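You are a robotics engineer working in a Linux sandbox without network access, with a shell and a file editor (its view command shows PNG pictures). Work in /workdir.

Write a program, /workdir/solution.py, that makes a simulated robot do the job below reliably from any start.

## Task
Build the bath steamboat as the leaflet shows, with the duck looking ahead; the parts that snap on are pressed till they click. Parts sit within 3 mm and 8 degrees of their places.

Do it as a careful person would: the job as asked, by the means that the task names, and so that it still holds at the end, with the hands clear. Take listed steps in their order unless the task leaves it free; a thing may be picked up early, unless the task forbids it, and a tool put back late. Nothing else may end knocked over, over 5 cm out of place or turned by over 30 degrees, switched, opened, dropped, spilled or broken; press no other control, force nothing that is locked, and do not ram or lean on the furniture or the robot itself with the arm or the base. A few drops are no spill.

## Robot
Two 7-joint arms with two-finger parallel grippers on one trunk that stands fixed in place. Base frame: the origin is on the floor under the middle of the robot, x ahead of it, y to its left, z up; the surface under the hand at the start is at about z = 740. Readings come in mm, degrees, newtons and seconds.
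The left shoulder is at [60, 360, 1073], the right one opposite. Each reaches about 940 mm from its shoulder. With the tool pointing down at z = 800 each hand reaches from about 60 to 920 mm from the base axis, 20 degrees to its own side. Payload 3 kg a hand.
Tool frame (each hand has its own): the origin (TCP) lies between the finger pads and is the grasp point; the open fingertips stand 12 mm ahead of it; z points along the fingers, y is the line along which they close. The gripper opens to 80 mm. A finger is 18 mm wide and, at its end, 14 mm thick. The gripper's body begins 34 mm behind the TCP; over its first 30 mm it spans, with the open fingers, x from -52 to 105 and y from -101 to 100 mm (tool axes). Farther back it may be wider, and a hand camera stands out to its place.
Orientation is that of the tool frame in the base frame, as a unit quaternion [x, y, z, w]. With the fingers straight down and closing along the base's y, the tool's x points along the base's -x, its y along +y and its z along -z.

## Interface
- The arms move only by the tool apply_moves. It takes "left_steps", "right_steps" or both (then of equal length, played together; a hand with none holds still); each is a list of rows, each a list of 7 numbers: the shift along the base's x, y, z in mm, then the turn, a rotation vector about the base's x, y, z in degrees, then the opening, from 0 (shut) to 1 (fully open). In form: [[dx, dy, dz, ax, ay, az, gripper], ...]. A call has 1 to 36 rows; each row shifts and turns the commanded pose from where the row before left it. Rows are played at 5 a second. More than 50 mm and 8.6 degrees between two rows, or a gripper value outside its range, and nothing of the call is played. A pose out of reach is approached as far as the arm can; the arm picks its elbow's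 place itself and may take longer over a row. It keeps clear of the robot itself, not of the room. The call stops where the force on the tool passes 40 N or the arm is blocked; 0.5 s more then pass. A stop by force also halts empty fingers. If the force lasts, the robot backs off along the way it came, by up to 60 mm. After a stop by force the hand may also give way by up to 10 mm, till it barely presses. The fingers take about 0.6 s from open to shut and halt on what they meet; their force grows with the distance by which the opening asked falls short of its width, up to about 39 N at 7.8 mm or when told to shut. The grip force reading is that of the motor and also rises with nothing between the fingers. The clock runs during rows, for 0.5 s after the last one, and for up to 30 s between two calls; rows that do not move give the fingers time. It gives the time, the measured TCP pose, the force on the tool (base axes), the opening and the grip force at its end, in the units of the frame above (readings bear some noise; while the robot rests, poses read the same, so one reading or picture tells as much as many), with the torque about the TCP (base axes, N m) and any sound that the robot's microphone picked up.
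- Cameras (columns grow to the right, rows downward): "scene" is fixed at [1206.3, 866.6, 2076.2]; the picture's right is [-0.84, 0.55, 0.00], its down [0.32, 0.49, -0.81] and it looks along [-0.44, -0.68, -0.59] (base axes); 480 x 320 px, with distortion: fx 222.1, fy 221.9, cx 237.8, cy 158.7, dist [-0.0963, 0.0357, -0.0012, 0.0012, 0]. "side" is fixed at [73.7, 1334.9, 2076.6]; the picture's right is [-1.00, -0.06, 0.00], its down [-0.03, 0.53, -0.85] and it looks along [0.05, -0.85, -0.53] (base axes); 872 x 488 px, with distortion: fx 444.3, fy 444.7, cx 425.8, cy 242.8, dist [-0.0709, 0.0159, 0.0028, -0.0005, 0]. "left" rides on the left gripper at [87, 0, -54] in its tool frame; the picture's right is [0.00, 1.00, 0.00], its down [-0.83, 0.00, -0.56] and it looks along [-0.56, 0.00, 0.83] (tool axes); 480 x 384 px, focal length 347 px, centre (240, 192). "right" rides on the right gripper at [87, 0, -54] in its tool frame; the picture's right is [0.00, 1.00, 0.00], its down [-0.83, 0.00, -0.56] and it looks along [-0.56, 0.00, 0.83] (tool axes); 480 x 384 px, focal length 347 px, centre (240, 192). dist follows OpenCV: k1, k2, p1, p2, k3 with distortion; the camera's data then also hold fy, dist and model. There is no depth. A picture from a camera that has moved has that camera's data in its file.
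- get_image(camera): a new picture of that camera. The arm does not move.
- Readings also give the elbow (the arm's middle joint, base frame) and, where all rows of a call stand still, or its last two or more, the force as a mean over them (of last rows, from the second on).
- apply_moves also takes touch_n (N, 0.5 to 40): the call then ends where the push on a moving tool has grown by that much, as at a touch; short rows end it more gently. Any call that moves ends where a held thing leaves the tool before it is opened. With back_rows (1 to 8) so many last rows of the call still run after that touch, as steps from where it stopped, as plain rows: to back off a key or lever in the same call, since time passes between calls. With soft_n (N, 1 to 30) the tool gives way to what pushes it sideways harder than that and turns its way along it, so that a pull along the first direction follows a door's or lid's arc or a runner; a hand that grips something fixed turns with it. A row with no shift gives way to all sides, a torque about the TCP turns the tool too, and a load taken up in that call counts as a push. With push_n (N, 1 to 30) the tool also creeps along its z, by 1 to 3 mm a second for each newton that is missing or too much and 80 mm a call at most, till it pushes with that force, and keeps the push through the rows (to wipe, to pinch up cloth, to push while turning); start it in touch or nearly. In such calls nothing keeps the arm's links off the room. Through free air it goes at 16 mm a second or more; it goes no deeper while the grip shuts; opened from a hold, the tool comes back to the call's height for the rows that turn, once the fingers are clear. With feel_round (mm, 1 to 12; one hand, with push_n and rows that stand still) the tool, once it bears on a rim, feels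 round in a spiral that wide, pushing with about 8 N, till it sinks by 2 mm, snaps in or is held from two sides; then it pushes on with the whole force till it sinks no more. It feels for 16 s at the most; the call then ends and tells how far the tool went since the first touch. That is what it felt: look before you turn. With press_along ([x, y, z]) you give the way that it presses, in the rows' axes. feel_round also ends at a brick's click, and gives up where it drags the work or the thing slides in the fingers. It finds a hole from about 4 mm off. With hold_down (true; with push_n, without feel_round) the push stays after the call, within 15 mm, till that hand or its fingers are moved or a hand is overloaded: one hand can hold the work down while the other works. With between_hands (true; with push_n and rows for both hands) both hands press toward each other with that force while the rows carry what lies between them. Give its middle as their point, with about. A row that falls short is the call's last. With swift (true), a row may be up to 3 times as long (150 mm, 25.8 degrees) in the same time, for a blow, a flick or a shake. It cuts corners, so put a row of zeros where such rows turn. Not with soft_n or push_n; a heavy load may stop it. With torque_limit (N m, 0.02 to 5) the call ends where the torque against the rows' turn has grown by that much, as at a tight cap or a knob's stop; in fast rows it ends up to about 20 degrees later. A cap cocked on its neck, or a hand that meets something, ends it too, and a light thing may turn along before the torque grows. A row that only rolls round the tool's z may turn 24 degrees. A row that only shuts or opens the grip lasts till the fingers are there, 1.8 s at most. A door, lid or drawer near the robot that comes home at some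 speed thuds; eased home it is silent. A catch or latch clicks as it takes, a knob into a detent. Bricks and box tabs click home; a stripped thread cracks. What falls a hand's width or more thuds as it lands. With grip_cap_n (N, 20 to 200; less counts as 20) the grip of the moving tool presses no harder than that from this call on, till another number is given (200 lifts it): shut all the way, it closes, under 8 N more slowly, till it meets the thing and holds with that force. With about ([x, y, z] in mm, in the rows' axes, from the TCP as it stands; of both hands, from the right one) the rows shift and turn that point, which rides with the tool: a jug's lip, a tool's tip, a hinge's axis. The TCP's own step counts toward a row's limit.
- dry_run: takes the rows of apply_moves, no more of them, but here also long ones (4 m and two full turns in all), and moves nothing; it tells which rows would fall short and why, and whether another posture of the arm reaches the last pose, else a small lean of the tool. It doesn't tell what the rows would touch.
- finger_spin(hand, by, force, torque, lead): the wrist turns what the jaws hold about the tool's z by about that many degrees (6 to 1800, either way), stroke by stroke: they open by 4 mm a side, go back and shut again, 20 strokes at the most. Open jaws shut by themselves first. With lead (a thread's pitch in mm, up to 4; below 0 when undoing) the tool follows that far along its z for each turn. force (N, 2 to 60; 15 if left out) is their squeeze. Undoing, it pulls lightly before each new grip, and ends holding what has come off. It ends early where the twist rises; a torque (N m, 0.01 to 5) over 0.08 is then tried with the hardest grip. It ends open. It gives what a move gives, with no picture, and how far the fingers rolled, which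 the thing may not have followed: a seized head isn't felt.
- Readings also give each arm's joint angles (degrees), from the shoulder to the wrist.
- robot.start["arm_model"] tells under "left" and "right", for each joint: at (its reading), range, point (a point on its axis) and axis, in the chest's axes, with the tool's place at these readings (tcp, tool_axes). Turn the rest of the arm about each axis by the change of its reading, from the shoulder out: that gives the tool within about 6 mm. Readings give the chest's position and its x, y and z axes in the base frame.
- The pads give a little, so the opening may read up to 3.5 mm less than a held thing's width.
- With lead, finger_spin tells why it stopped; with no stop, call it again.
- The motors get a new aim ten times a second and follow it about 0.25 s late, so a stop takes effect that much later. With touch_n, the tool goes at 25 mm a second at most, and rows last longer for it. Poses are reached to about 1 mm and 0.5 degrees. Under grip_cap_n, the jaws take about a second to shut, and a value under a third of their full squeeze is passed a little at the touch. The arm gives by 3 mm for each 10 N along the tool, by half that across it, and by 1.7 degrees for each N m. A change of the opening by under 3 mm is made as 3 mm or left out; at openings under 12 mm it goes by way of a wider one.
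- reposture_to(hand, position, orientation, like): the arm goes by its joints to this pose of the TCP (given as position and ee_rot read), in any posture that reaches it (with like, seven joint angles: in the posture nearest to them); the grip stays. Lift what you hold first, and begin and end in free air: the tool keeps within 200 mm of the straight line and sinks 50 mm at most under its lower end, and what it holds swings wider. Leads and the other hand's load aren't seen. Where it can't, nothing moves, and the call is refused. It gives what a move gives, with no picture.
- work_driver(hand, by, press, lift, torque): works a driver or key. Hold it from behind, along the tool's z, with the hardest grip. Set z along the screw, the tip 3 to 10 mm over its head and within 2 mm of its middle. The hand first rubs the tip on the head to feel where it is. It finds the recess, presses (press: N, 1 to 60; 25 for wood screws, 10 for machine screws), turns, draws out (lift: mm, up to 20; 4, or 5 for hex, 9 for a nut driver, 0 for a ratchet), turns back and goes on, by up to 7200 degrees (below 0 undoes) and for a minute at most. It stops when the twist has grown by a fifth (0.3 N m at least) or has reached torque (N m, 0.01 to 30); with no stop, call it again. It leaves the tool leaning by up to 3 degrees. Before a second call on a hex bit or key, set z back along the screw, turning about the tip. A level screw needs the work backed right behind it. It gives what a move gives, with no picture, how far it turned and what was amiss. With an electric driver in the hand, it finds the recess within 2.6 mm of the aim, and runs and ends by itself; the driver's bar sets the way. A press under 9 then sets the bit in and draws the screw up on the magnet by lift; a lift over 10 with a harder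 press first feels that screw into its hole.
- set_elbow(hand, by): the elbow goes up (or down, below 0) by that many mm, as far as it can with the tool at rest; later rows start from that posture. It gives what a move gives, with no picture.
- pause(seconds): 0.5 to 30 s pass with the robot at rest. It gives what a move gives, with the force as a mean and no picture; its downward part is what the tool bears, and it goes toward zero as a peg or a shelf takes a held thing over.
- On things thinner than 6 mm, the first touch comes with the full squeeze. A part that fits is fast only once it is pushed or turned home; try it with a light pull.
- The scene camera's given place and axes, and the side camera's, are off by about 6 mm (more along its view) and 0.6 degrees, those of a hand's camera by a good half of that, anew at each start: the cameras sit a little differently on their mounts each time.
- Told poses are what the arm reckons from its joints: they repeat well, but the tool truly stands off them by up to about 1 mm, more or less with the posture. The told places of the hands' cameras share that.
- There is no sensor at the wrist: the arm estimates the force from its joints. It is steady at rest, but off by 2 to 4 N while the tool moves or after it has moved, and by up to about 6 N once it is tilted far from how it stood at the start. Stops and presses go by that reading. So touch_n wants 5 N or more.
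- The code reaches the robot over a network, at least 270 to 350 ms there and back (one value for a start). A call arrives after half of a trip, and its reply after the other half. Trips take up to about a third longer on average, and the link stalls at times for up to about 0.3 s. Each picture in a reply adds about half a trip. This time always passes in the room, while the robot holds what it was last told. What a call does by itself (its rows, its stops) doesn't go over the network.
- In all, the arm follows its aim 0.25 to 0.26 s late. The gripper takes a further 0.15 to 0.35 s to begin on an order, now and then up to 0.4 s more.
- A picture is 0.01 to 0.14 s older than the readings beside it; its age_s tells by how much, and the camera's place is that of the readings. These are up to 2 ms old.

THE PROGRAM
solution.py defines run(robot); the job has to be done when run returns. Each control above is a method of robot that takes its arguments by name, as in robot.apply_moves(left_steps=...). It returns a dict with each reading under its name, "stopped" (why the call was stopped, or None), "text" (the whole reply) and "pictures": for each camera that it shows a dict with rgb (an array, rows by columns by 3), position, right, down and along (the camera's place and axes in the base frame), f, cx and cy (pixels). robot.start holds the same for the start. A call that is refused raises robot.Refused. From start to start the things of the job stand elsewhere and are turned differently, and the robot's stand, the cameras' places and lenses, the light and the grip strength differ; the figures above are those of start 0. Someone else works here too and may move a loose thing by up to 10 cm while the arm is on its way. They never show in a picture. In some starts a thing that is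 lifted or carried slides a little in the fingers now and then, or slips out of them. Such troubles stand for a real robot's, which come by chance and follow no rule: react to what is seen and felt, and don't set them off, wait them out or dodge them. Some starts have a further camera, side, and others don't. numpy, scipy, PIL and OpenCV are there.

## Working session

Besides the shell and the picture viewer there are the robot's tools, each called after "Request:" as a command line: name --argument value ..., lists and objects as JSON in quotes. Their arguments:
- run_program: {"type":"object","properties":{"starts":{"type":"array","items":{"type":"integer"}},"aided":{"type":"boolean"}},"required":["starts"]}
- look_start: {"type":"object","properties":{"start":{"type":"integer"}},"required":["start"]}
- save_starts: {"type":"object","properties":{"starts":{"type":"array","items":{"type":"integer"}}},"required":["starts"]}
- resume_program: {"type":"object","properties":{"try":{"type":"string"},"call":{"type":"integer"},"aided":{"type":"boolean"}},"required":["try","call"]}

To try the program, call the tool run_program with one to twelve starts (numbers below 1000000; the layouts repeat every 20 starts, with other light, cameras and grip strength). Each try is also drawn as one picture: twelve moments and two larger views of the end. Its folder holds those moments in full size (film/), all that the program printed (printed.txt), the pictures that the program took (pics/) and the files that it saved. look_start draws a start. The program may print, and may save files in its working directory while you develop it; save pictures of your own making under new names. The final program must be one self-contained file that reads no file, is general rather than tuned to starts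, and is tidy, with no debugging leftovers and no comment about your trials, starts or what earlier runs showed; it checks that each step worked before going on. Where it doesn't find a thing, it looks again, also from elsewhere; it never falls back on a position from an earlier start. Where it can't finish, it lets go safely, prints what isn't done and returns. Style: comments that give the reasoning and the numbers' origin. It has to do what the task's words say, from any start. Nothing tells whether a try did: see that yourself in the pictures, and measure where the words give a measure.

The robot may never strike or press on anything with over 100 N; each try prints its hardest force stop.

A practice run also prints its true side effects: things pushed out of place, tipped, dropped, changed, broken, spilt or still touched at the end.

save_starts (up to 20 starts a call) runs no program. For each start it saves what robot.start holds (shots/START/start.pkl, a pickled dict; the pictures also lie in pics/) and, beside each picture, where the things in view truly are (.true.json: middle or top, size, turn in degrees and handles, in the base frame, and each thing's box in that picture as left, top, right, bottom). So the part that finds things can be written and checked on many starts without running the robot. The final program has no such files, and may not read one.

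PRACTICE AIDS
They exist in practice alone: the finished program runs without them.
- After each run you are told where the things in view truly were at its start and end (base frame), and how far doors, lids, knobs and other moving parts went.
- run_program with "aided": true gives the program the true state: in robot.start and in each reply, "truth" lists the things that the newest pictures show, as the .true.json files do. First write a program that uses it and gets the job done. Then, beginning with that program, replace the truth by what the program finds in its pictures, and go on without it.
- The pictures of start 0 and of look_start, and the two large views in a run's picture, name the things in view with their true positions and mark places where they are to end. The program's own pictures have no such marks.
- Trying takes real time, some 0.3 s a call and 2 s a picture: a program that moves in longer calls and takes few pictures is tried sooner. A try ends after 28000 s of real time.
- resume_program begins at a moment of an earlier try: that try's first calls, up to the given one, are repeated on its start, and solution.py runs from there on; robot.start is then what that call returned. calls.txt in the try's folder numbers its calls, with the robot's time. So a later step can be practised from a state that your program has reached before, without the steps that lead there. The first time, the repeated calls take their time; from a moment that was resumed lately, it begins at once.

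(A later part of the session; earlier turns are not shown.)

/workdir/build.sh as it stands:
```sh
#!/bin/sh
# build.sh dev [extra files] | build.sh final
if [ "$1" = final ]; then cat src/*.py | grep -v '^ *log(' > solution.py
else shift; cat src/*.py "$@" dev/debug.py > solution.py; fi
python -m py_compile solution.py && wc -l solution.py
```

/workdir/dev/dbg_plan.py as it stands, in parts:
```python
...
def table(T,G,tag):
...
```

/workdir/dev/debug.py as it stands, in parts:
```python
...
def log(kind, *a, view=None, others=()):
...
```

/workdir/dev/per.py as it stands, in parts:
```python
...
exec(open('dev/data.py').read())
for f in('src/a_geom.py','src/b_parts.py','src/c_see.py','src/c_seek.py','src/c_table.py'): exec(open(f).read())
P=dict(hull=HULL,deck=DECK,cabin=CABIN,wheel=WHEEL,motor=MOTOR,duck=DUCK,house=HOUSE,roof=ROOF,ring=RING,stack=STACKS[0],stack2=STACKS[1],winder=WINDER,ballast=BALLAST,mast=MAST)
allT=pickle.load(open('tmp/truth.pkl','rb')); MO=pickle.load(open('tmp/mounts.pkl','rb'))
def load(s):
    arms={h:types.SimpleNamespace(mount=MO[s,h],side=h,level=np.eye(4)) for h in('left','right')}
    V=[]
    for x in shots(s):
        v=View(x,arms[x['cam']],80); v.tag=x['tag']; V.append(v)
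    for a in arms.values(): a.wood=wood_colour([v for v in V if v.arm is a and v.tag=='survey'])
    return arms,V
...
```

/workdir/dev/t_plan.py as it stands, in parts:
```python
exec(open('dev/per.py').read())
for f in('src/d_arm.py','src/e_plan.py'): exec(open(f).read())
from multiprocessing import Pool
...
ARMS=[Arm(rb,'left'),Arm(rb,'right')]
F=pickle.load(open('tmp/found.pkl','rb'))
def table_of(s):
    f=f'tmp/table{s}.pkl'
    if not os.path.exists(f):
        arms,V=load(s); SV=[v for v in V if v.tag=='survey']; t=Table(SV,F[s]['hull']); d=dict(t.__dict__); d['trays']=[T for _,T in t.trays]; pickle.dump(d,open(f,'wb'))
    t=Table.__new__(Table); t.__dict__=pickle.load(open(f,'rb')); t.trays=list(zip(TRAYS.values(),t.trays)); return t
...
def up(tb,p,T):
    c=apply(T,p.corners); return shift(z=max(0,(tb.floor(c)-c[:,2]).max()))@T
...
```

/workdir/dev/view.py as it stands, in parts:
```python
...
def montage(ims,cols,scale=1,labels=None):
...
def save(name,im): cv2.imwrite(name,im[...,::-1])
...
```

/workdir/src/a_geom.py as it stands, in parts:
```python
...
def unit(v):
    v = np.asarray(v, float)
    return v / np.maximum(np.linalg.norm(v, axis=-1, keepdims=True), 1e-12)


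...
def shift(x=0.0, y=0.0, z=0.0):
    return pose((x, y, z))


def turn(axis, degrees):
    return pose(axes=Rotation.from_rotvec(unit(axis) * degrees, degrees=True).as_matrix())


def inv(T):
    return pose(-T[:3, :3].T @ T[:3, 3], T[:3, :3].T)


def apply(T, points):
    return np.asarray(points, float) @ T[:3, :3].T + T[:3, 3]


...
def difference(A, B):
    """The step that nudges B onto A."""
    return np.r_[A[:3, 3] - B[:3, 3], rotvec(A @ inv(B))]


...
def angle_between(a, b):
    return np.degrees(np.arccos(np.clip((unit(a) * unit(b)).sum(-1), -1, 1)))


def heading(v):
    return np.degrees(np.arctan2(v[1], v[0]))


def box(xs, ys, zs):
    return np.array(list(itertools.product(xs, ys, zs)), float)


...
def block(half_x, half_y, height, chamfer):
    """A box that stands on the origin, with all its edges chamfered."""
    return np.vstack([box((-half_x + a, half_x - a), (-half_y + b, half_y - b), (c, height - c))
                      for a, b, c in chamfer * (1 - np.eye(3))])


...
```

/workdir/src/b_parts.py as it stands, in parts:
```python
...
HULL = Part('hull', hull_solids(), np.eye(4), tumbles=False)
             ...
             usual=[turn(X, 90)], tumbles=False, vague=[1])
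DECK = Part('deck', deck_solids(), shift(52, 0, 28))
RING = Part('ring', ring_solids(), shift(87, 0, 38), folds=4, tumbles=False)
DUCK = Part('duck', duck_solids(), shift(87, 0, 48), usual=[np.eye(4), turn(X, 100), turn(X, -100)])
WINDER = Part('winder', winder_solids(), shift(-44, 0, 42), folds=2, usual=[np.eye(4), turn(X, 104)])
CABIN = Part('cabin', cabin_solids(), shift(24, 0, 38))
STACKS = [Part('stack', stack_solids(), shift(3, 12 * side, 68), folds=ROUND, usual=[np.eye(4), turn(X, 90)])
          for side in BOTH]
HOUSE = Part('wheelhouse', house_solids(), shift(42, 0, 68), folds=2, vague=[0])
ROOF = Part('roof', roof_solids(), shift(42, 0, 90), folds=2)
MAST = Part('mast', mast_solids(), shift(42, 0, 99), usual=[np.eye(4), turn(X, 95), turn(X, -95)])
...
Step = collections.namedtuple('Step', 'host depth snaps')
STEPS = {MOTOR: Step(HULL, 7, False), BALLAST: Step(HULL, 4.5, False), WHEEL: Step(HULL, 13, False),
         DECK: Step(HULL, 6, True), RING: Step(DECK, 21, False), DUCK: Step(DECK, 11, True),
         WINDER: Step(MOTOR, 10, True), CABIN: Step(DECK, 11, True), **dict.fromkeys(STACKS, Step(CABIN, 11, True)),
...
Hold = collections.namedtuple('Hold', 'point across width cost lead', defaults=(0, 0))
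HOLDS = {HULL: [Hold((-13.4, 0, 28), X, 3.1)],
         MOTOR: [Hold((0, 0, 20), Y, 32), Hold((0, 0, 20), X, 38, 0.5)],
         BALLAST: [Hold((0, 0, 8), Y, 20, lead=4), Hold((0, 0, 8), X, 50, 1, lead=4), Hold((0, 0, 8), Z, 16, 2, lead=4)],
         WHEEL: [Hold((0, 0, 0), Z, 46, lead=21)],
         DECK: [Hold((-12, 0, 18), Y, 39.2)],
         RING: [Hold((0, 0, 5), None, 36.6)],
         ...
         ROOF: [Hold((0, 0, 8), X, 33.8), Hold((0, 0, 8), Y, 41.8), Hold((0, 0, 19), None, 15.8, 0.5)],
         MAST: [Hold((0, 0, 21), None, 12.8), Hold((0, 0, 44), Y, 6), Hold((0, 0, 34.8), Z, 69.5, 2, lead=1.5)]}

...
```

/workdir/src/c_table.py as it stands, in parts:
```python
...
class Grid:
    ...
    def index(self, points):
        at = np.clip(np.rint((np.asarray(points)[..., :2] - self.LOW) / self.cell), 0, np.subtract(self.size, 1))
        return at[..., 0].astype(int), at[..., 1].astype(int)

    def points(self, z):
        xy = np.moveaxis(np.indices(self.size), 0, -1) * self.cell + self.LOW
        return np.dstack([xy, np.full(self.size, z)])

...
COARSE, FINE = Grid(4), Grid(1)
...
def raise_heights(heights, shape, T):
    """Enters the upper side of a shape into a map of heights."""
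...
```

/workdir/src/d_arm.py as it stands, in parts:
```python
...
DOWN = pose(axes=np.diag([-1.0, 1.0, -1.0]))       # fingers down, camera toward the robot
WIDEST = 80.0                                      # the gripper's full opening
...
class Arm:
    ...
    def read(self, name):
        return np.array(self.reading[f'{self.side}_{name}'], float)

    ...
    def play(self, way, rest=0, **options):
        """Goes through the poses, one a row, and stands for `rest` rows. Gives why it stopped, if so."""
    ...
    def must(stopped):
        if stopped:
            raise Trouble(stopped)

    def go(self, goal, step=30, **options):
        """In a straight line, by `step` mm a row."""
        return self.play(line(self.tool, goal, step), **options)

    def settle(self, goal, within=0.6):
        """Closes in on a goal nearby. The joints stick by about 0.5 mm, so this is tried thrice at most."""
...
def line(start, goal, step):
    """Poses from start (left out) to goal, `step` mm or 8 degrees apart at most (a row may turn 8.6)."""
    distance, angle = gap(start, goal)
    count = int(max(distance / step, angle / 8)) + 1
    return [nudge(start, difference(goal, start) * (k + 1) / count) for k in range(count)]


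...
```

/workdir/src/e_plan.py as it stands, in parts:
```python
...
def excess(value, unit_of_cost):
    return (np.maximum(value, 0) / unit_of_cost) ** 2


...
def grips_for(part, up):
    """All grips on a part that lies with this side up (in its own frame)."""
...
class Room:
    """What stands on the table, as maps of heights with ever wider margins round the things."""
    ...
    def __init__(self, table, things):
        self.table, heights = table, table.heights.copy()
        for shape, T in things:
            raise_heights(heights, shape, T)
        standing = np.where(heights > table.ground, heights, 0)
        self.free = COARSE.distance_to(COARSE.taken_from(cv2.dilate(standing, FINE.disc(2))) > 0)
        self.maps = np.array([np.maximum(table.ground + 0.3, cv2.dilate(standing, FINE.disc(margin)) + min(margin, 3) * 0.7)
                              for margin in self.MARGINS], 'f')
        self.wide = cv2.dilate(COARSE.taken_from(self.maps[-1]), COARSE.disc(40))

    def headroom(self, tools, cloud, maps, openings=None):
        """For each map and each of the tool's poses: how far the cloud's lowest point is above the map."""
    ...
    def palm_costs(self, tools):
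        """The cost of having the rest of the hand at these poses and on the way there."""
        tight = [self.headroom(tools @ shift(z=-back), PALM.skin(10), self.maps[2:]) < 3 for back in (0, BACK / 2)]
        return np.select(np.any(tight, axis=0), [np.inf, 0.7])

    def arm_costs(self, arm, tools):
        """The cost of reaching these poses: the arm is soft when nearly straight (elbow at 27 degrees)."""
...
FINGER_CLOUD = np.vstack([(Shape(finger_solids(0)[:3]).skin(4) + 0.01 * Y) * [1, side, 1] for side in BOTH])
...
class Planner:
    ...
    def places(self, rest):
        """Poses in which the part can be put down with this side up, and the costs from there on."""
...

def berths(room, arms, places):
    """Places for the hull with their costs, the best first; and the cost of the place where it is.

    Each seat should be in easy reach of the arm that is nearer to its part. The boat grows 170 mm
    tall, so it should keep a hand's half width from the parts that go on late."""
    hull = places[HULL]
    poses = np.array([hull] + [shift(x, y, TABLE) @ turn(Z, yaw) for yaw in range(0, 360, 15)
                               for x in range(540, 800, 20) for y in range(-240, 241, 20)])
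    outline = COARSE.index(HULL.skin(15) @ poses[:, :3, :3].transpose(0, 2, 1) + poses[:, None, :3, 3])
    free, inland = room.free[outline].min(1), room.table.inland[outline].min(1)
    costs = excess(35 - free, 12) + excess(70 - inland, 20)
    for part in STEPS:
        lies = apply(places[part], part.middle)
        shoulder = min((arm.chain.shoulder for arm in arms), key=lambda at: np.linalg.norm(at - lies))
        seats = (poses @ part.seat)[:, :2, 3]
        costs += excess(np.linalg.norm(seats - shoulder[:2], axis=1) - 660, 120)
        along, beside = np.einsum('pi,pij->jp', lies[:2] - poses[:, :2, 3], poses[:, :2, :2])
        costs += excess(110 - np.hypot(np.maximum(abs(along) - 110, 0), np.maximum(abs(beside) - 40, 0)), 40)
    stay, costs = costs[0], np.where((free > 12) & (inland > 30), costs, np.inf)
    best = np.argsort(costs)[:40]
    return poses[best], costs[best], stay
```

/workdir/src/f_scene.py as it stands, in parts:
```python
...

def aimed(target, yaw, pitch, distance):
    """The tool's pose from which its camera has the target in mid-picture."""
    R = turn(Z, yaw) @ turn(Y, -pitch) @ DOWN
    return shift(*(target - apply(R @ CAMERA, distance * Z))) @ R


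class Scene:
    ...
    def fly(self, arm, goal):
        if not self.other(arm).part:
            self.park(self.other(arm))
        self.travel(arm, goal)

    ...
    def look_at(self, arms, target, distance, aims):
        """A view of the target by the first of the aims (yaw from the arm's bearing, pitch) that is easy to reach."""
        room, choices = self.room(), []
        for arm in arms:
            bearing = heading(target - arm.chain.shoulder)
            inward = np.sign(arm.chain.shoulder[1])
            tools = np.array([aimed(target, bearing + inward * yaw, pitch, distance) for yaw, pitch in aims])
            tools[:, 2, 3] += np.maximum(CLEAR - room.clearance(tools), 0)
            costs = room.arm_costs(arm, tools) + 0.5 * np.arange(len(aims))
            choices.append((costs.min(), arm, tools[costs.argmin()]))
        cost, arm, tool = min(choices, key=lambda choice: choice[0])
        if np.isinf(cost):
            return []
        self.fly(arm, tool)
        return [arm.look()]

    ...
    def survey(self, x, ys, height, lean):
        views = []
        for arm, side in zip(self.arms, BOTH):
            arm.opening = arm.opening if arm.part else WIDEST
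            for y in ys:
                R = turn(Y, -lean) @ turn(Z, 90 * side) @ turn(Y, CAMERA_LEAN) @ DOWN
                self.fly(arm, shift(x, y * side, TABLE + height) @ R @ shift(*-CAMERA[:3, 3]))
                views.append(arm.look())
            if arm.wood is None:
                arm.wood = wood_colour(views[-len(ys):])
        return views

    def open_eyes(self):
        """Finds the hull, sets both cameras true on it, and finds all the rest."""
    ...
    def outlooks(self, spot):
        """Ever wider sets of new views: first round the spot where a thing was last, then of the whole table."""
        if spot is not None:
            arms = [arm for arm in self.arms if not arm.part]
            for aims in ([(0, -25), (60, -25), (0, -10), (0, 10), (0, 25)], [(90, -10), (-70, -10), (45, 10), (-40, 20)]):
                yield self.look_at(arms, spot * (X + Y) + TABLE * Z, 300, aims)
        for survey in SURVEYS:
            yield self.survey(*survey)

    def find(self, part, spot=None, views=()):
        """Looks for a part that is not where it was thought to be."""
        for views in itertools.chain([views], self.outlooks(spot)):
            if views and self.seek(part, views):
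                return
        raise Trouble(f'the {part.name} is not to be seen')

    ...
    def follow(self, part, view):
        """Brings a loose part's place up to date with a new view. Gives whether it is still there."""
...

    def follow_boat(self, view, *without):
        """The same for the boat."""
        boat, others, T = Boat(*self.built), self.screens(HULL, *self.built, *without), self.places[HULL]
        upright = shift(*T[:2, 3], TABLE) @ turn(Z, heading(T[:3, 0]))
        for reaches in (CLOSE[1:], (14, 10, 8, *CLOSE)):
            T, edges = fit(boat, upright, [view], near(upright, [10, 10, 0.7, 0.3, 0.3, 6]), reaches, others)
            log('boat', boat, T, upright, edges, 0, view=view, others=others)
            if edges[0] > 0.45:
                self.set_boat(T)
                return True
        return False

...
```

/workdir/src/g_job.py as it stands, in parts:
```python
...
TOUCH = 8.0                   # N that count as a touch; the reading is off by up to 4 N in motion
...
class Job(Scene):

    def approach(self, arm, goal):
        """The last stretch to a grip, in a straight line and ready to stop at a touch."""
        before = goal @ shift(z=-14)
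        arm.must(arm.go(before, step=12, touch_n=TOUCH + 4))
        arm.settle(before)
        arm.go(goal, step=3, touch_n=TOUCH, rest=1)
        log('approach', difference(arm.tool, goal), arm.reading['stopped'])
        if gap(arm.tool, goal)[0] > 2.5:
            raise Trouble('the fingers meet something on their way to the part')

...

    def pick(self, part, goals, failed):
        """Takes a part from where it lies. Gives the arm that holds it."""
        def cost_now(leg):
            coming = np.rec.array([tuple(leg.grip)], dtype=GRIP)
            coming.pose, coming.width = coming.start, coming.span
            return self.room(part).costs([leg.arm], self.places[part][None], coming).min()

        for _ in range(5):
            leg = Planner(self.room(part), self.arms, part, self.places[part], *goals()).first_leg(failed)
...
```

View /workdir/tmp/v.png

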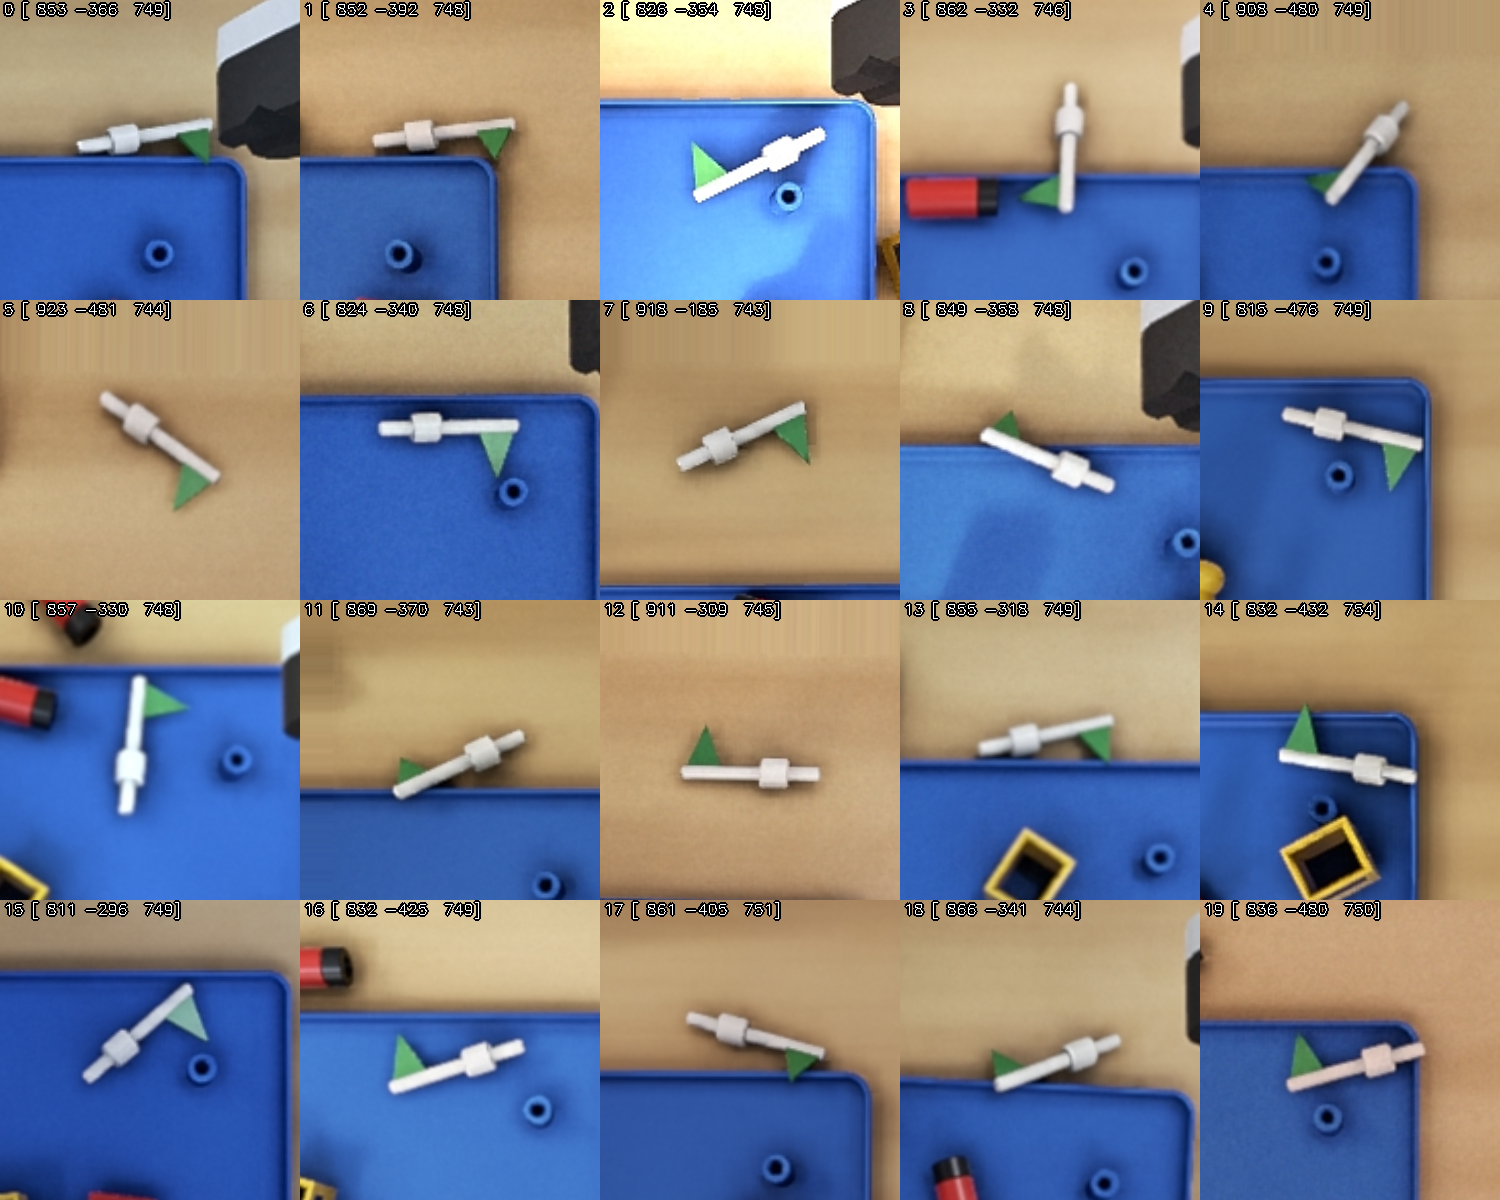

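```bash
cd /workdir && cat > dev/sum.py <<'E'
import sys,re,glob
# compact summary of logs: python dev/sum.py 013 [start]
for d in sorted(glob.glob(f'runs/{sys.argv[1]}_start{sys.argv[2] if len(sys.argv)>2 else "*"}'),key=lambda d:int(d.split('start')[1])):
    out=[]; last=None
    for l in open(d+'/log.txt'):
        w=l.split()
        if len(w)<3 or not w[0].isdigit():
            if 'Error' in l or 'Trouble:' in l: out.append(l.strip()[:110])
            continue
        n,k=w[0],w[2]; t=re.sub(r'\s+',' ',' '.join(w[2:])).replace('[ ','[')
        if k=='plan':
            if w[3]!=last: out.append(f'\n  {w[3][:7]}@{n}'); last=w[3]; prev=None
            if w[4]=='NONE': out.append('NONE'); continue
            key=(w[4],w[5],w[7])
            if key!=prev and (w[5]!='home' or float(w[6][1:])>3): out.append(f'{w[4]}-{w[5]}{w[6][1:]}{w[7]}'+(w[9] if w[9] not in('tw0','tw1','tw2') else ''))
            prev=key
        elif k=='peck':
            if '(0, 0)' not in t: out.append('peck')
        elif k=='press':
            if w[4]!='26' or 'snap' not in t: out.append(t[:60])
        elif k=='approach':
            if 'stopped' in t: out.append(f'touch@{n}')
        elif k=='heard':
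            if w[3]!='snap': out.append(f'{t}@{n}')
        elif k in('follow','held','boat','host','hand','close','put','seated','Traceback'): pass
        elif k=='END': out.append(f'END {w[1]} real {float(w[4]):.0f} cpu {float(w[6]):.0f}')
        else: out.append(f'<{n} {t[:90]}>')
    s=' '.join(out); s=re.sub(r'\n  \w+@\d+ (?=\n)','',s); s=re.sub(r'\n  \w+@\d+ (?=\n)','',s)
    print(d.split('_')[1]+':',s.replace('\n  ','| '))
E
python dev/sum.py 013; python - <<'E'
import pickle,numpy as np
for s in (0,1):
    R=pickle.load(open(f'runs/013_start{s}/crops.pkl','rb'))[1]
    r=[r for r in R if r['kind']=='seated' and r['name']=='roof'][0]
    print([(t['name'][-6:],t['size'][2],t['foot_top_z']) for t in r['truth'] if 'foot_top_z' in t])
E
grep -a "peck\|press\|seated" runs/013_start1/log.txt | sed 's/  */ /g; s/\[ /[/g' | cut -c1-100
```

```text
start0: | ballast@73 l-table7.3w50 l-table6.3w20 | deck@164 peck peck peck | ring@203 r-home3.7w37 | duck@229 r-hand6.0w36 | winder@268 l-hand5.0w14 | stack@347 r-table9.9w18tw13 r-hand3.3w17 r-table9.5w44 r-hand3.4w17 | mast@519 r-table13.2w70tw13 <run_path>.Trouble: the fingers have closed to 49 mm, not on the mast END 1163s real 1390 cpu 173
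start1: | ballast@74 l-table7.3w50 | duck@186 r-hand5.6w36 peck | winder@230 r-hand9.3w14tw6 | cabin@278 l-table7.1w70 | stack@318 r-table9.6w44 r-hand3.4w17 peck r-table9.4w44 r-hand3.4w17 | mast@503 r-table13.3w70tw13 <run_path>.Trouble: the fingers have closed to 13 mm, not on the mast END 1151s real 1358 cpu 163
[('t hull', 40.0, [740.0, 780.0]), ('st bar', 16.0, [746.0, 762.0]), (' motor', 46.0, [746.0, 792.0]), (' wheel', 82.0, [739.0, 801.0]), ('e ring', 10.0, [779.0, 789.0]), ('winder', 27.0, [782.0, 809.0]), ('t deck', 31.0, [769.0, 800.0]), (' cabin', 41.0, [779.0, 820.0]), ('estack', 44.0, [809.0, 853.0]), ('estack', 44.0, [809.0, 853.0]), ('lhouse', 28.0, [809.0, 837.0]), ('e roof', 24.0, [831.0, 855.0]), ('aptain', 41.0, [790.0, 831.0]), ('t tray', 19.0, [740.0, 758.0]), ('eaflet', 265.0, [740.0, 1005.0]), ('s tray', 12.0, [740.0, 752.0])]
[('t hull', 40.0, [740.0, 780.0]), ('st bar', 16.0, [746.0, 762.0]), (' motor', 46.0, [746.0, 792.0]), (' wheel', 82.0, [739.0, 801.0]), ('e ring', 10.0, [779.0, 789.0]), ('winder', 27.0, [782.0, 809.0]), ('t deck', 31.0, [769.0, 800.0]), (' cabin', 41.0, [779.0, 820.0]), ('estack', 44.0, [809.0, 853.0]), ('estack', 44.0, [809.0, 853.0]), ('lhouse', 28.0, [809.0, 837.0]), ('e roof', 24.0, [831.0, 855.0]), ('aptain', 41.0, [790.0, 831.0]), ('t tray', 19.0, [740.0, 758.0]), ('eaflet', 265.0, [740.0, 1005.0]), ('s tray', 12.0, [740.0, 752.0])]
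 71 183s peck motor (0, 0) [0.1 -0.1 0.9 -0.2 -0.1 -0.3] [0.2 -1.2 4.5] []
 74 187s seated motor l [2.3 2.7 4. -0.3 0.8 0.2] e [66] m0 | err [2.4 1.3 4.3] yaw -0 tilt 1/0
109 261s peck ballast (0, 0) [-0.1 0.1 0.5 -0.3 0. -0.1] [0.9 -1.9 1.7] []
112 265s seated ballast l [-1. -1. 1.9 1.6 -2.1 0.1] e [60] m0 | err [-1.4 -2.8 2. ] yaw -0 tilt 3/0
135 305s peck wheel (0, 0) [-0.6 0.1 0.3 -0.1 0.1 0.3] [-0.8 -1.2 2.3] []
138 309s seated wheel l [-1.2 -1. 0.9 -3.4 2.3 -0.4] e [64] m0 | err [-0.6 -2.3 0.9] yaw -1 tilt 89/
159 349s peck deck (0, 0) [0.3 -0.4 3. -0.5 0.5 -0.2] [-0.6 -0.3 2.8] []
160 352s press deck 26 [1.1 -1.2 1.1 -0.5 0.4 -0.2] [-0.7 -0.7 2.6] ['snap']
163 356s seated deck l [-0.2 0.1 0.6 -1.2 0.2 -0.1] e [58] m0 | err [0.1 -1.1 -0.9] yaw -1 tilt 1/0
183 400s peck ring (0, 0) [-0.3 -0.5 2. 0. 0.1 0. ] [0. 0.6 1.3] []
186 405s seated ring r [0.1 -0.2 2.2 -0.4 0.2 0.3] e [74] m0 | err [-0.3 -0.6 1.6] yaw 0 tilt 1/0
222 482s peck duck (0, 0) [0.3 -0.1 8.9 0.3 0.2 0.1] [-0.2 -1.4 0.9] []
226 489s peck duck (1.5, 0) [0.4 0.2 2.2 -0.3 -0.4 0.1] [0.4 0. 5.7] []
227 491s press duck 26 [-0.7 -2. 0.6 -0.5 -0.5 0.1] [0. -1. 0.4] ['snap']
230 495s seated duck l [-1.5 -1.2 -0.5 0.5 0.5 -3.1] e [59] m0 | err [-1.3 -2. -2.9] yaw -0 tilt 0/0
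274 588s peck winder (0, 0) [0.1 -0.3 2.1 -0.3 -0. -0.2] [-0.6 -0.5 5.2] []
275 591s press winder 26 [3. -0.6 -0.8 -0.6 -0.3 -0.2] [-0.8 -1.8 2. ] ['snap']
278 595s seated winder l [1.3 1.6 3.9 -4. 2.9 0.5] e [55] m0 | err [2. 1.9 4.2] yaw -1 tilt 6/0
314 675s peck cabin (0, 0) [0.6 -0.7 3.3 0.2 -0. -0. ] [0.8 -0.6 2.3] []
315 678s press cabin 26 [0.8 -0.9 1.9 -0.3 -0.3 -0. ] [0.3 -2. 0.7] ['snap']
318 682s seated cabin l [0.5 0.3 1.8 0.5 -0.3 -0.1] e [65] m0 | err [0.4 -0.2 0.4] yaw -0 tilt 0/0
380 839s peck stack (0, 0) [0.5 -0.1 8.9 -0.3 -0.1 -0.2] [1. -1.4 1.5] []
385 847s peck stack (1.5, 0) [0.1 -0.4 1.2 -0.1 0.2 -0. ] [0.9 -1.1 3.1] []
386 850s press stack 26 [1. -1. -0.1 -0.3 -0.5 0.1] [0.1 -0.7 3.9] ['snap']
389 854s seated stack l [1.7 -0.7 2.2 1. 1.6 0.8] e [66] m0 | err [2. -1.7 2. ] yaw -60 tilt 1/0
451 1017s peck stack (0, 0) [0.1 -0.1 1.3 0.2 0. 0.3] [-1.5 0.2 3.4] []
452 1020s press stack 26 [1. -0.7 0.1 -0. -0.5 0.3] [-1.8 -0.5 2.9] ['snap']
455 1024s seated stack l [0.9 -0. 0.9 0.9 0.5 -0.7] e [70] m0 | err [0.6 -1.1 1.3] yaw 68 tilt 1/0
477 1071s peck wheelhouse (0, 0) [0.5 0.3 3.1 0. 0.1 0. ] [-0.6 0.7 0.1] []
478 1074s press wheelhouse 26 [1.4 0.9 1.9 0.6 -0.6 0.1] [1. 1.6 0.2] ['snap']
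481 1077s seated wheelhouse r [-0.4 -0.4 1. 0.3 -0.2 -0.1] e [71] m0 | err [-1.7 -1.3 1.3] yaw -0 ti
499 1112s peck roof (0, 0) [0.7 0.3 2.9 0. -0.4 -0. ] [0.6 0. 6.4] []
500 1115s press roof 26 [1.1 0.5 -2.3 0.4 -0.3 0.2] [-1.4 0.3 3.1] ['snap']
503 1119s seated roof r [0.6 0.7 -1.1 1.2 -1.3 -1.7] e [65] m0 | err [-0.8 -0.4 -0.9] yaw 0 tilt 1/0
```

```bash
cd /workdir && python - <<'E'
import sys; sys.path.insert(0,'dev'); from ed import *
for a,b in [("shift(52, 0, 28)","shift(52, 0, 29)"),("shift(87, 0, 38)","shift(87, 0, 39)"),("shift(87, 0, 48)","shift(87, 0, 50)"),("shift(24, 0, 38)","shift(24, 0, 39)"),("12 * side, 68)","12 * side, 69)"),("shift(42, 0, 68)","shift(42, 0, 69)"),("shift(42, 0, 90)","shift(42, 0, 91)"),("DUCK: Step(DECK, 11","DUCK: Step(DECK, 10"),("DECK: Step(HULL, 6,","DECK: Step(HULL, 5.5,")]: sub('b_parts.py',a,b)
sub('b_parts.py',"Hold((0, 0, 44), Y, 6), Hold((0, 0, 34.8), Z, 69.5, 2, lead=1.5)]","Hold((0, 0, 44), Y, 6), Hold((0, 0, 39), None, 6, 1), Hold((0, 0, 5), None, 6, 1)]")
sub('e_plan.py',"""        standing = np.where(heights > table.ground, heights, 0)
""","""        self.heights, standing = heights, np.where(heights > table.ground, heights, 0)
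""")
sub('e_plan.py','''def berths(room''','''def best_stroke(room, arms, part, T):
    """A stroke of the shut fingers that takes a hemmed-in part to where it has more room.

    The fingertips push it from behind or, where they can't get there, roll it from on top; it then goes
    half as far as they do. Gives the arm, the tool's first pose, its shift and whether it is on top; or None."""
    def crowding(points):
        at, reach = COARSE.index(points), min(np.linalg.norm(points.mean(0) - arm.chain.shoulder) for arm in arms)
        return excess(25 - room.free[at].min(), 8) + excess(120 - room.table.inland[at].min(), 35) + excess(reach - 830, 40)

    skin, strokes = apply(T, part.skin(2.5)), []
    for yaw, far in itertools.product(range(0, 360, 15), (21, 45)):
        frame = shift(*apply(T, HOLDS[part][0].point)) @ turn(Z, yaw)
        path = skin + np.arange(3, far + 1, 3)[:, None, None] * frame[:3, 0]
        cost = crowding(path[-1]) - crowding(skin) + far / 60
        if cost > 0 or (room.heights[FINE.index(path)] > path[..., 2] + 2.5).any():
            continue
        local = apply(inv(frame), skin)
        swath = local[abs(local[:, 1]) < 10]
        summit = swath[swath[:, 2] > swath[:, 2].max() - 0.5].mean(0)
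        for spin, lean in itertools.product((0, 90, 180, 270), (5, 20, 35, -15)):
            R = turn(Y, lean) @ turn(Z, spin) @ DOWN
            tips = apply(R, FINGER_CLOUD)
            front = tips[tips[:, 2] < tips[:, 2].min() + np.ptp(swath[:, 2]), 0].max()
            level = frame @ shift(z=swath[:, 2].max() - tips[:, 2].min())
            strokes.append((cost + excess(abs(lean), 35), level @ shift(swath[:, 0].min() - 4 - front) @ R, far + 4, False))
            if lean == 5 and spin % 180 and far < 30:                     # the tips' long side leads
                strokes.append((cost + 2, level @ shift(summit[0] + 6 - front) @ R, 2 * far, True))
            strokes[-2:] = [(c, start, np.linalg.norm(way) * frame[:3, 0] if np.isscalar(way) else way, top) for c, start, way, top in strokes[-2:]]
    if not strokes:
        return None
    costs, starts, ways, on_top = map(np.array, zip(*strokes))

    def along(share):
        return np.array([shift(*share * way) @ start for start, way in zip(starts, ways)])
    spare = np.min([room.headroom(along(share), FINGER_CLOUD, room.maps[:1])[0] for share in (0, 0.33, 0.67, 1)], axis=0)
    starts[:, 2, 3] -= np.where(on_top, 0, spare - 0.7)
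    costs += np.where(spare > np.where(on_top, -0.5, 3.7), room.palm_costs(starts) + room.palm_costs(along(1)), np.inf)
    costs = np.array([costs + room.arm_costs(arm, starts) for arm in arms])
    arm, k = np.unravel_index(costs.argmin(), costs.shape)
    return (arms[arm], starts[k], ways[k], on_top[k]) if np.isfinite(costs.min()) else None


def berths(room''')
sub('e_plan.py',"""level @ shift(swath[:, 0].min() - 4 - front) @ R, far + 4, False))""","""level @ shift(swath[:, 0].min() - 4 - front) @ R,
                            (far + 4) * frame[:3, 0], False))""")
sub('e_plan.py',"@ R, 2 * far, True))","@ R, 2 * far * frame[:3, 0], True))")
block('e_plan.py',"            strokes[-2:] =","    if not strokes","")
sub('g_job.py','''    def pick(self, part''','''    def make_room(self, part):
        """Pushes a part a little way out of a tight place. Gives whether there was a way to."""
        self.inspect(part)
        stroke = best_stroke(self.room(part), self.arms, part, self.places[part])
        log('stroke', part, stroke and (stroke[0].side, stroke[2], stroke[3], angle_between(stroke[1][:3, 2], -Z).round()))
        if stroke is None:
            return False
        arm, start, way, on_top = stroke
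        arm.opening = 0
        self.fly(arm, shift(z=30) @ start)
        arm.must(arm.go(shift(z=8) @ start, step=8, touch_n=TOUCH))
        arm.settle(shift(z=8) @ start)
        arm.go(shift(z=-4 * on_top) @ start, step=1.5, touch_n=5, rest=1)
        log('stroke down', difference(arm.tool, start), arm.read('wrist_force'))
        # On top of the part, the aim goes 3 mm down as well, which makes a press of about 4 N.
        first = shift(z=-3 * on_top) @ arm.tool
        arm.play([first, *line(first, shift(*way) @ first, 3)], touch_n=2 * TOUCH)
        log('stroke end', difference(arm.tool, start), arm.read('wrist_force'))
        arm.go(shift(z=40) @ shift(*-2 * unit(way)) @ arm.tool, step=8)
        arm.opening = WIDEST
        self.find(part, self.places.pop(part)[:3, 3] + way / 2)
        return True

    def pick(self, part''')
sub('f_scene.py','''    def follow_boat(self''','''    def inspect(self, part):
        """A close look at a loose part from above."""
        middle = apply(self.places[part], part.middle)
        views = self.look_at([arm for arm in self.arms if not arm.part], middle, 190, FROM_ABOVE)
        if views and not self.follow(part, views[0]):
            self.find(part, middle, views)

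    def follow_boat(self''')
sub('f_scene.py',"for aims in ([(0, -25), (60, -25), (0, -10), (0, 10), (0, 25)], [(90, -10), (-70, -10), (45, 10), (-40, 20)]):","for aims in (FROM_ABOVE, FROM_ASIDE):")
sub('f_scene.py',"""

def aimed(""","""# How a hand may be turned to look at something, best first: yaw from the arm's bearing, and pitch.
FROM_ABOVE = [(0, -25), (90, -30), (-90, -30), (0, -10), (150, -45), (0, 10), (0, 25)]
FROM_ASIDE = [(90, 0), (-70, 0), (45, 10), (-40, 20), (0, 30)]


def aimed(""")
sub('f_scene.py',"""        self.fly(arm, tool)
        return""","""        arm.opening = arm.opening if arm.part else WIDEST
        self.fly(arm, tool)
        return""")
E
cat > dev/e8.py <<'E'
def run(robot):
    job=Job(robot); job.open_eyes()
    for k in range(3):
        job.inspect(MAST); T=job.places[MAST]
        room=job.room(MAST); G=grips_for(MAST,T[2,:3]); G.pose,G.width=G.start,G.span
        c=(room.costs(job.arms,T[None],G)[:,0]+G.cost).min(0); log('pickcost',round(c.min(),1),G.width[c.argmin()],apply(T,MAST.middle),heading(T[:3,2]))
        if c.min()<2.5 or not job.make_room(MAST): break
E
./build.sh dev dev/e8.py; cat > tmp/t.py <<'E'
exec(open('dev/t_plan.py').read().split("if __name__")[0])
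for s in range(20):
    tb=table_of(s); T=up(tb,MAST,F[s]['mast']); room=Room(tb,[]); t0=time.time(); r=best_stroke(room,ARMS,MAST,T); t1=time.time()-t0
    G=grips_for(MAST,T[2,:3]); G.pose,G.width=G.start,G.span; c=(room.costs(ARMS,T[None],G)[:,0]+G.cost).min(0)
    print(s,f'pick {c.min():.1f} w{G.width[c.argmin()]:.0f}',r and (r[0].side,r[2].round(),bool(r[3]),round(angle_between(r[1][:3,2],-Z)),round(r[1][2,3]-752,1)),f'{t1:.1f}s')
E
OMP_NUM_THREADS=1 python tmp/t.py
```

```text
1969 solution.py
0 pick inf w13 ('right', array([49.,  0.,  0.]), False, 15, np.float64(13.7)) 0.2s
1 pick inf w13 ('right', array([49.,  0.,  0.]), False, 15, np.float64(13.8)) 0.1s
2 pick 4.6 w6 ('right', array([-13.,  47.,   0.]), False, 5, np.float64(13.3)) 0.0s
3 pick 1.4 w13 None 0.0s
4 pick 5.1 w13 None 0.0s
5 pick inf w13 None 0.1s
6 pick inf w13 ('right', array([-24.,  42.,   0.]), False, 20, np.float64(15.5)) 0.1s
7 pick inf w13 None 0.1s
8 pick 8.0 w13 ('right', array([ -0., -25.,   0.]), False, 5, np.float64(14.0)) 0.0s
9 pick 10.4 w20 None 0.0s
10 pick 0.4 w13 ('right', array([-42.,  24.,   0.]), False, 35, np.float64(16.2)) 0.1s
11 pick 4.8 w6 ('right', array([ 25., -42.,   0.]), False, 15, np.float64(16.6)) 0.1s
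12 pick 7.5 w23 ('right', array([-42.,  24.,   0.]), False, 35, np.float64(3.9)) 0.1s
13 pick inf w13 ('right', array([13., 22.,  0.]), False, 15, np.float64(14.5)) 0.1s
14 pick 1.9 w13 None 0.0s
15 pick 0.3 w13 ('right', array([-35.,  35.,   0.]), False, 20, np.float64(15.5)) 0.0s
16 pick 3.6 w13 ('right', array([-35.,  35.,   0.]), False, 20, np.float64(15.6)) 0.1s
17 pick 4.2 w6 ('right', array([35., 35.,  0.]), False, 15, np.float64(15.2)) 0.1s
18 pick 6.6 w9 ('right', array([ 25., -42.,   0.]), False, 15, np.float64(16.6)) 0.1s
19 pick 2.5 w13 ('right', array([-6., 24.,  0.]), False, 20, np.float64(15.6)) 0.0s
```

```bash
cd /workdir && cat > tmp/t.py <<'E'
exec(open('dev/t_plan.py').read().split("if __name__")[0])
I=[]
for s in (5,7,12,4,9):
    tb=table_of(s); T=up(tb,MAST,F[s]['mast']); c=apply(T,MAST.middle); i,j=FINE.index(c); h=tb.heights.copy(); raise_heights(h,MAST,T)
    im=np.pad(h,200,mode='edge')[i:i+400,j:j+400][::-1,::-1]; im=cv2.applyColorMap(np.uint8(np.clip(np.sqrt(np.clip(im-738,0,None))*15,0,255)),cv2.COLORMAP_TURBO)[...,::-1].copy()
    L=[t for k,t in allT[s] if k=='leaflet'][0]; print(s,c.round(),tb.inland[COARSE.index(c)],L)
    B=apply(shift(*L['centre'])@turn(Z,L['yaw']),box((-L['size'][0]/2,L['size'][0]/2),(-L['size'][1]/2,L['size'][1]/2),[0]))[[0,1,3,2]]
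    cv2.polylines(im,[np.int32(200-(B[:,:2]-c[:2])[:,::-1])],True,(255,255,255)); I.append(im)
save('tmp/v.png',montage(I,5,.8,[5,7,12,4,9]))
E
OMP_NUM_THREADS=1 python tmp/t.py
```

```text
5 [ 923. -481.  745.] 40.0 {'name': 'steamboat leaflet', 'centre': [1003.0, -188.0, 873.0], 'size': [420.0, 193.0, 265.0], 'yaw': -88.0, 'tilt': 0, 'foot_top_z': [740.0, 1005.0]}
7 [ 918. -185.  745.] 44.0 {'name': 'steamboat leaflet', 'centre': [998.0, 116.0, 873.0], 'size': [420.0, 193.0, 265.0], 'yaw': -99.0, 'tilt': 0, 'foot_top_z': [740.0, 1005.0]}
12 [ 911. -309.  745.] 49.575195 {'name': 'steamboat leaflet', 'centre': [996.0, 153.0, 873.0], 'size': [420.0, 193.0, 265.0], 'yaw': -94.0, 'tilt': 0, 'foot_top_z': [740.0, 1005.0]}
4 [ 908. -480.  749.] 52.0 {'name': 'steamboat leaflet', 'centre': [1040.0, -86.0, 873.0], 'size': [420.0, 193.0, 265.0], 'yaw': -90.0, 'tilt': 0, 'foot_top_z': [740.0, 1005.0]}
9 [ 815. -476.  749.] 139.81398 {'name': 'steamboat leaflet', 'centre': [1001.0, -45.0, 873.0], 'size': [420.0, 193.0, 265.0], 'yaw': -89.0, 'tilt': 0, 'foot_top_z': [740.0, 1005.0]}
```

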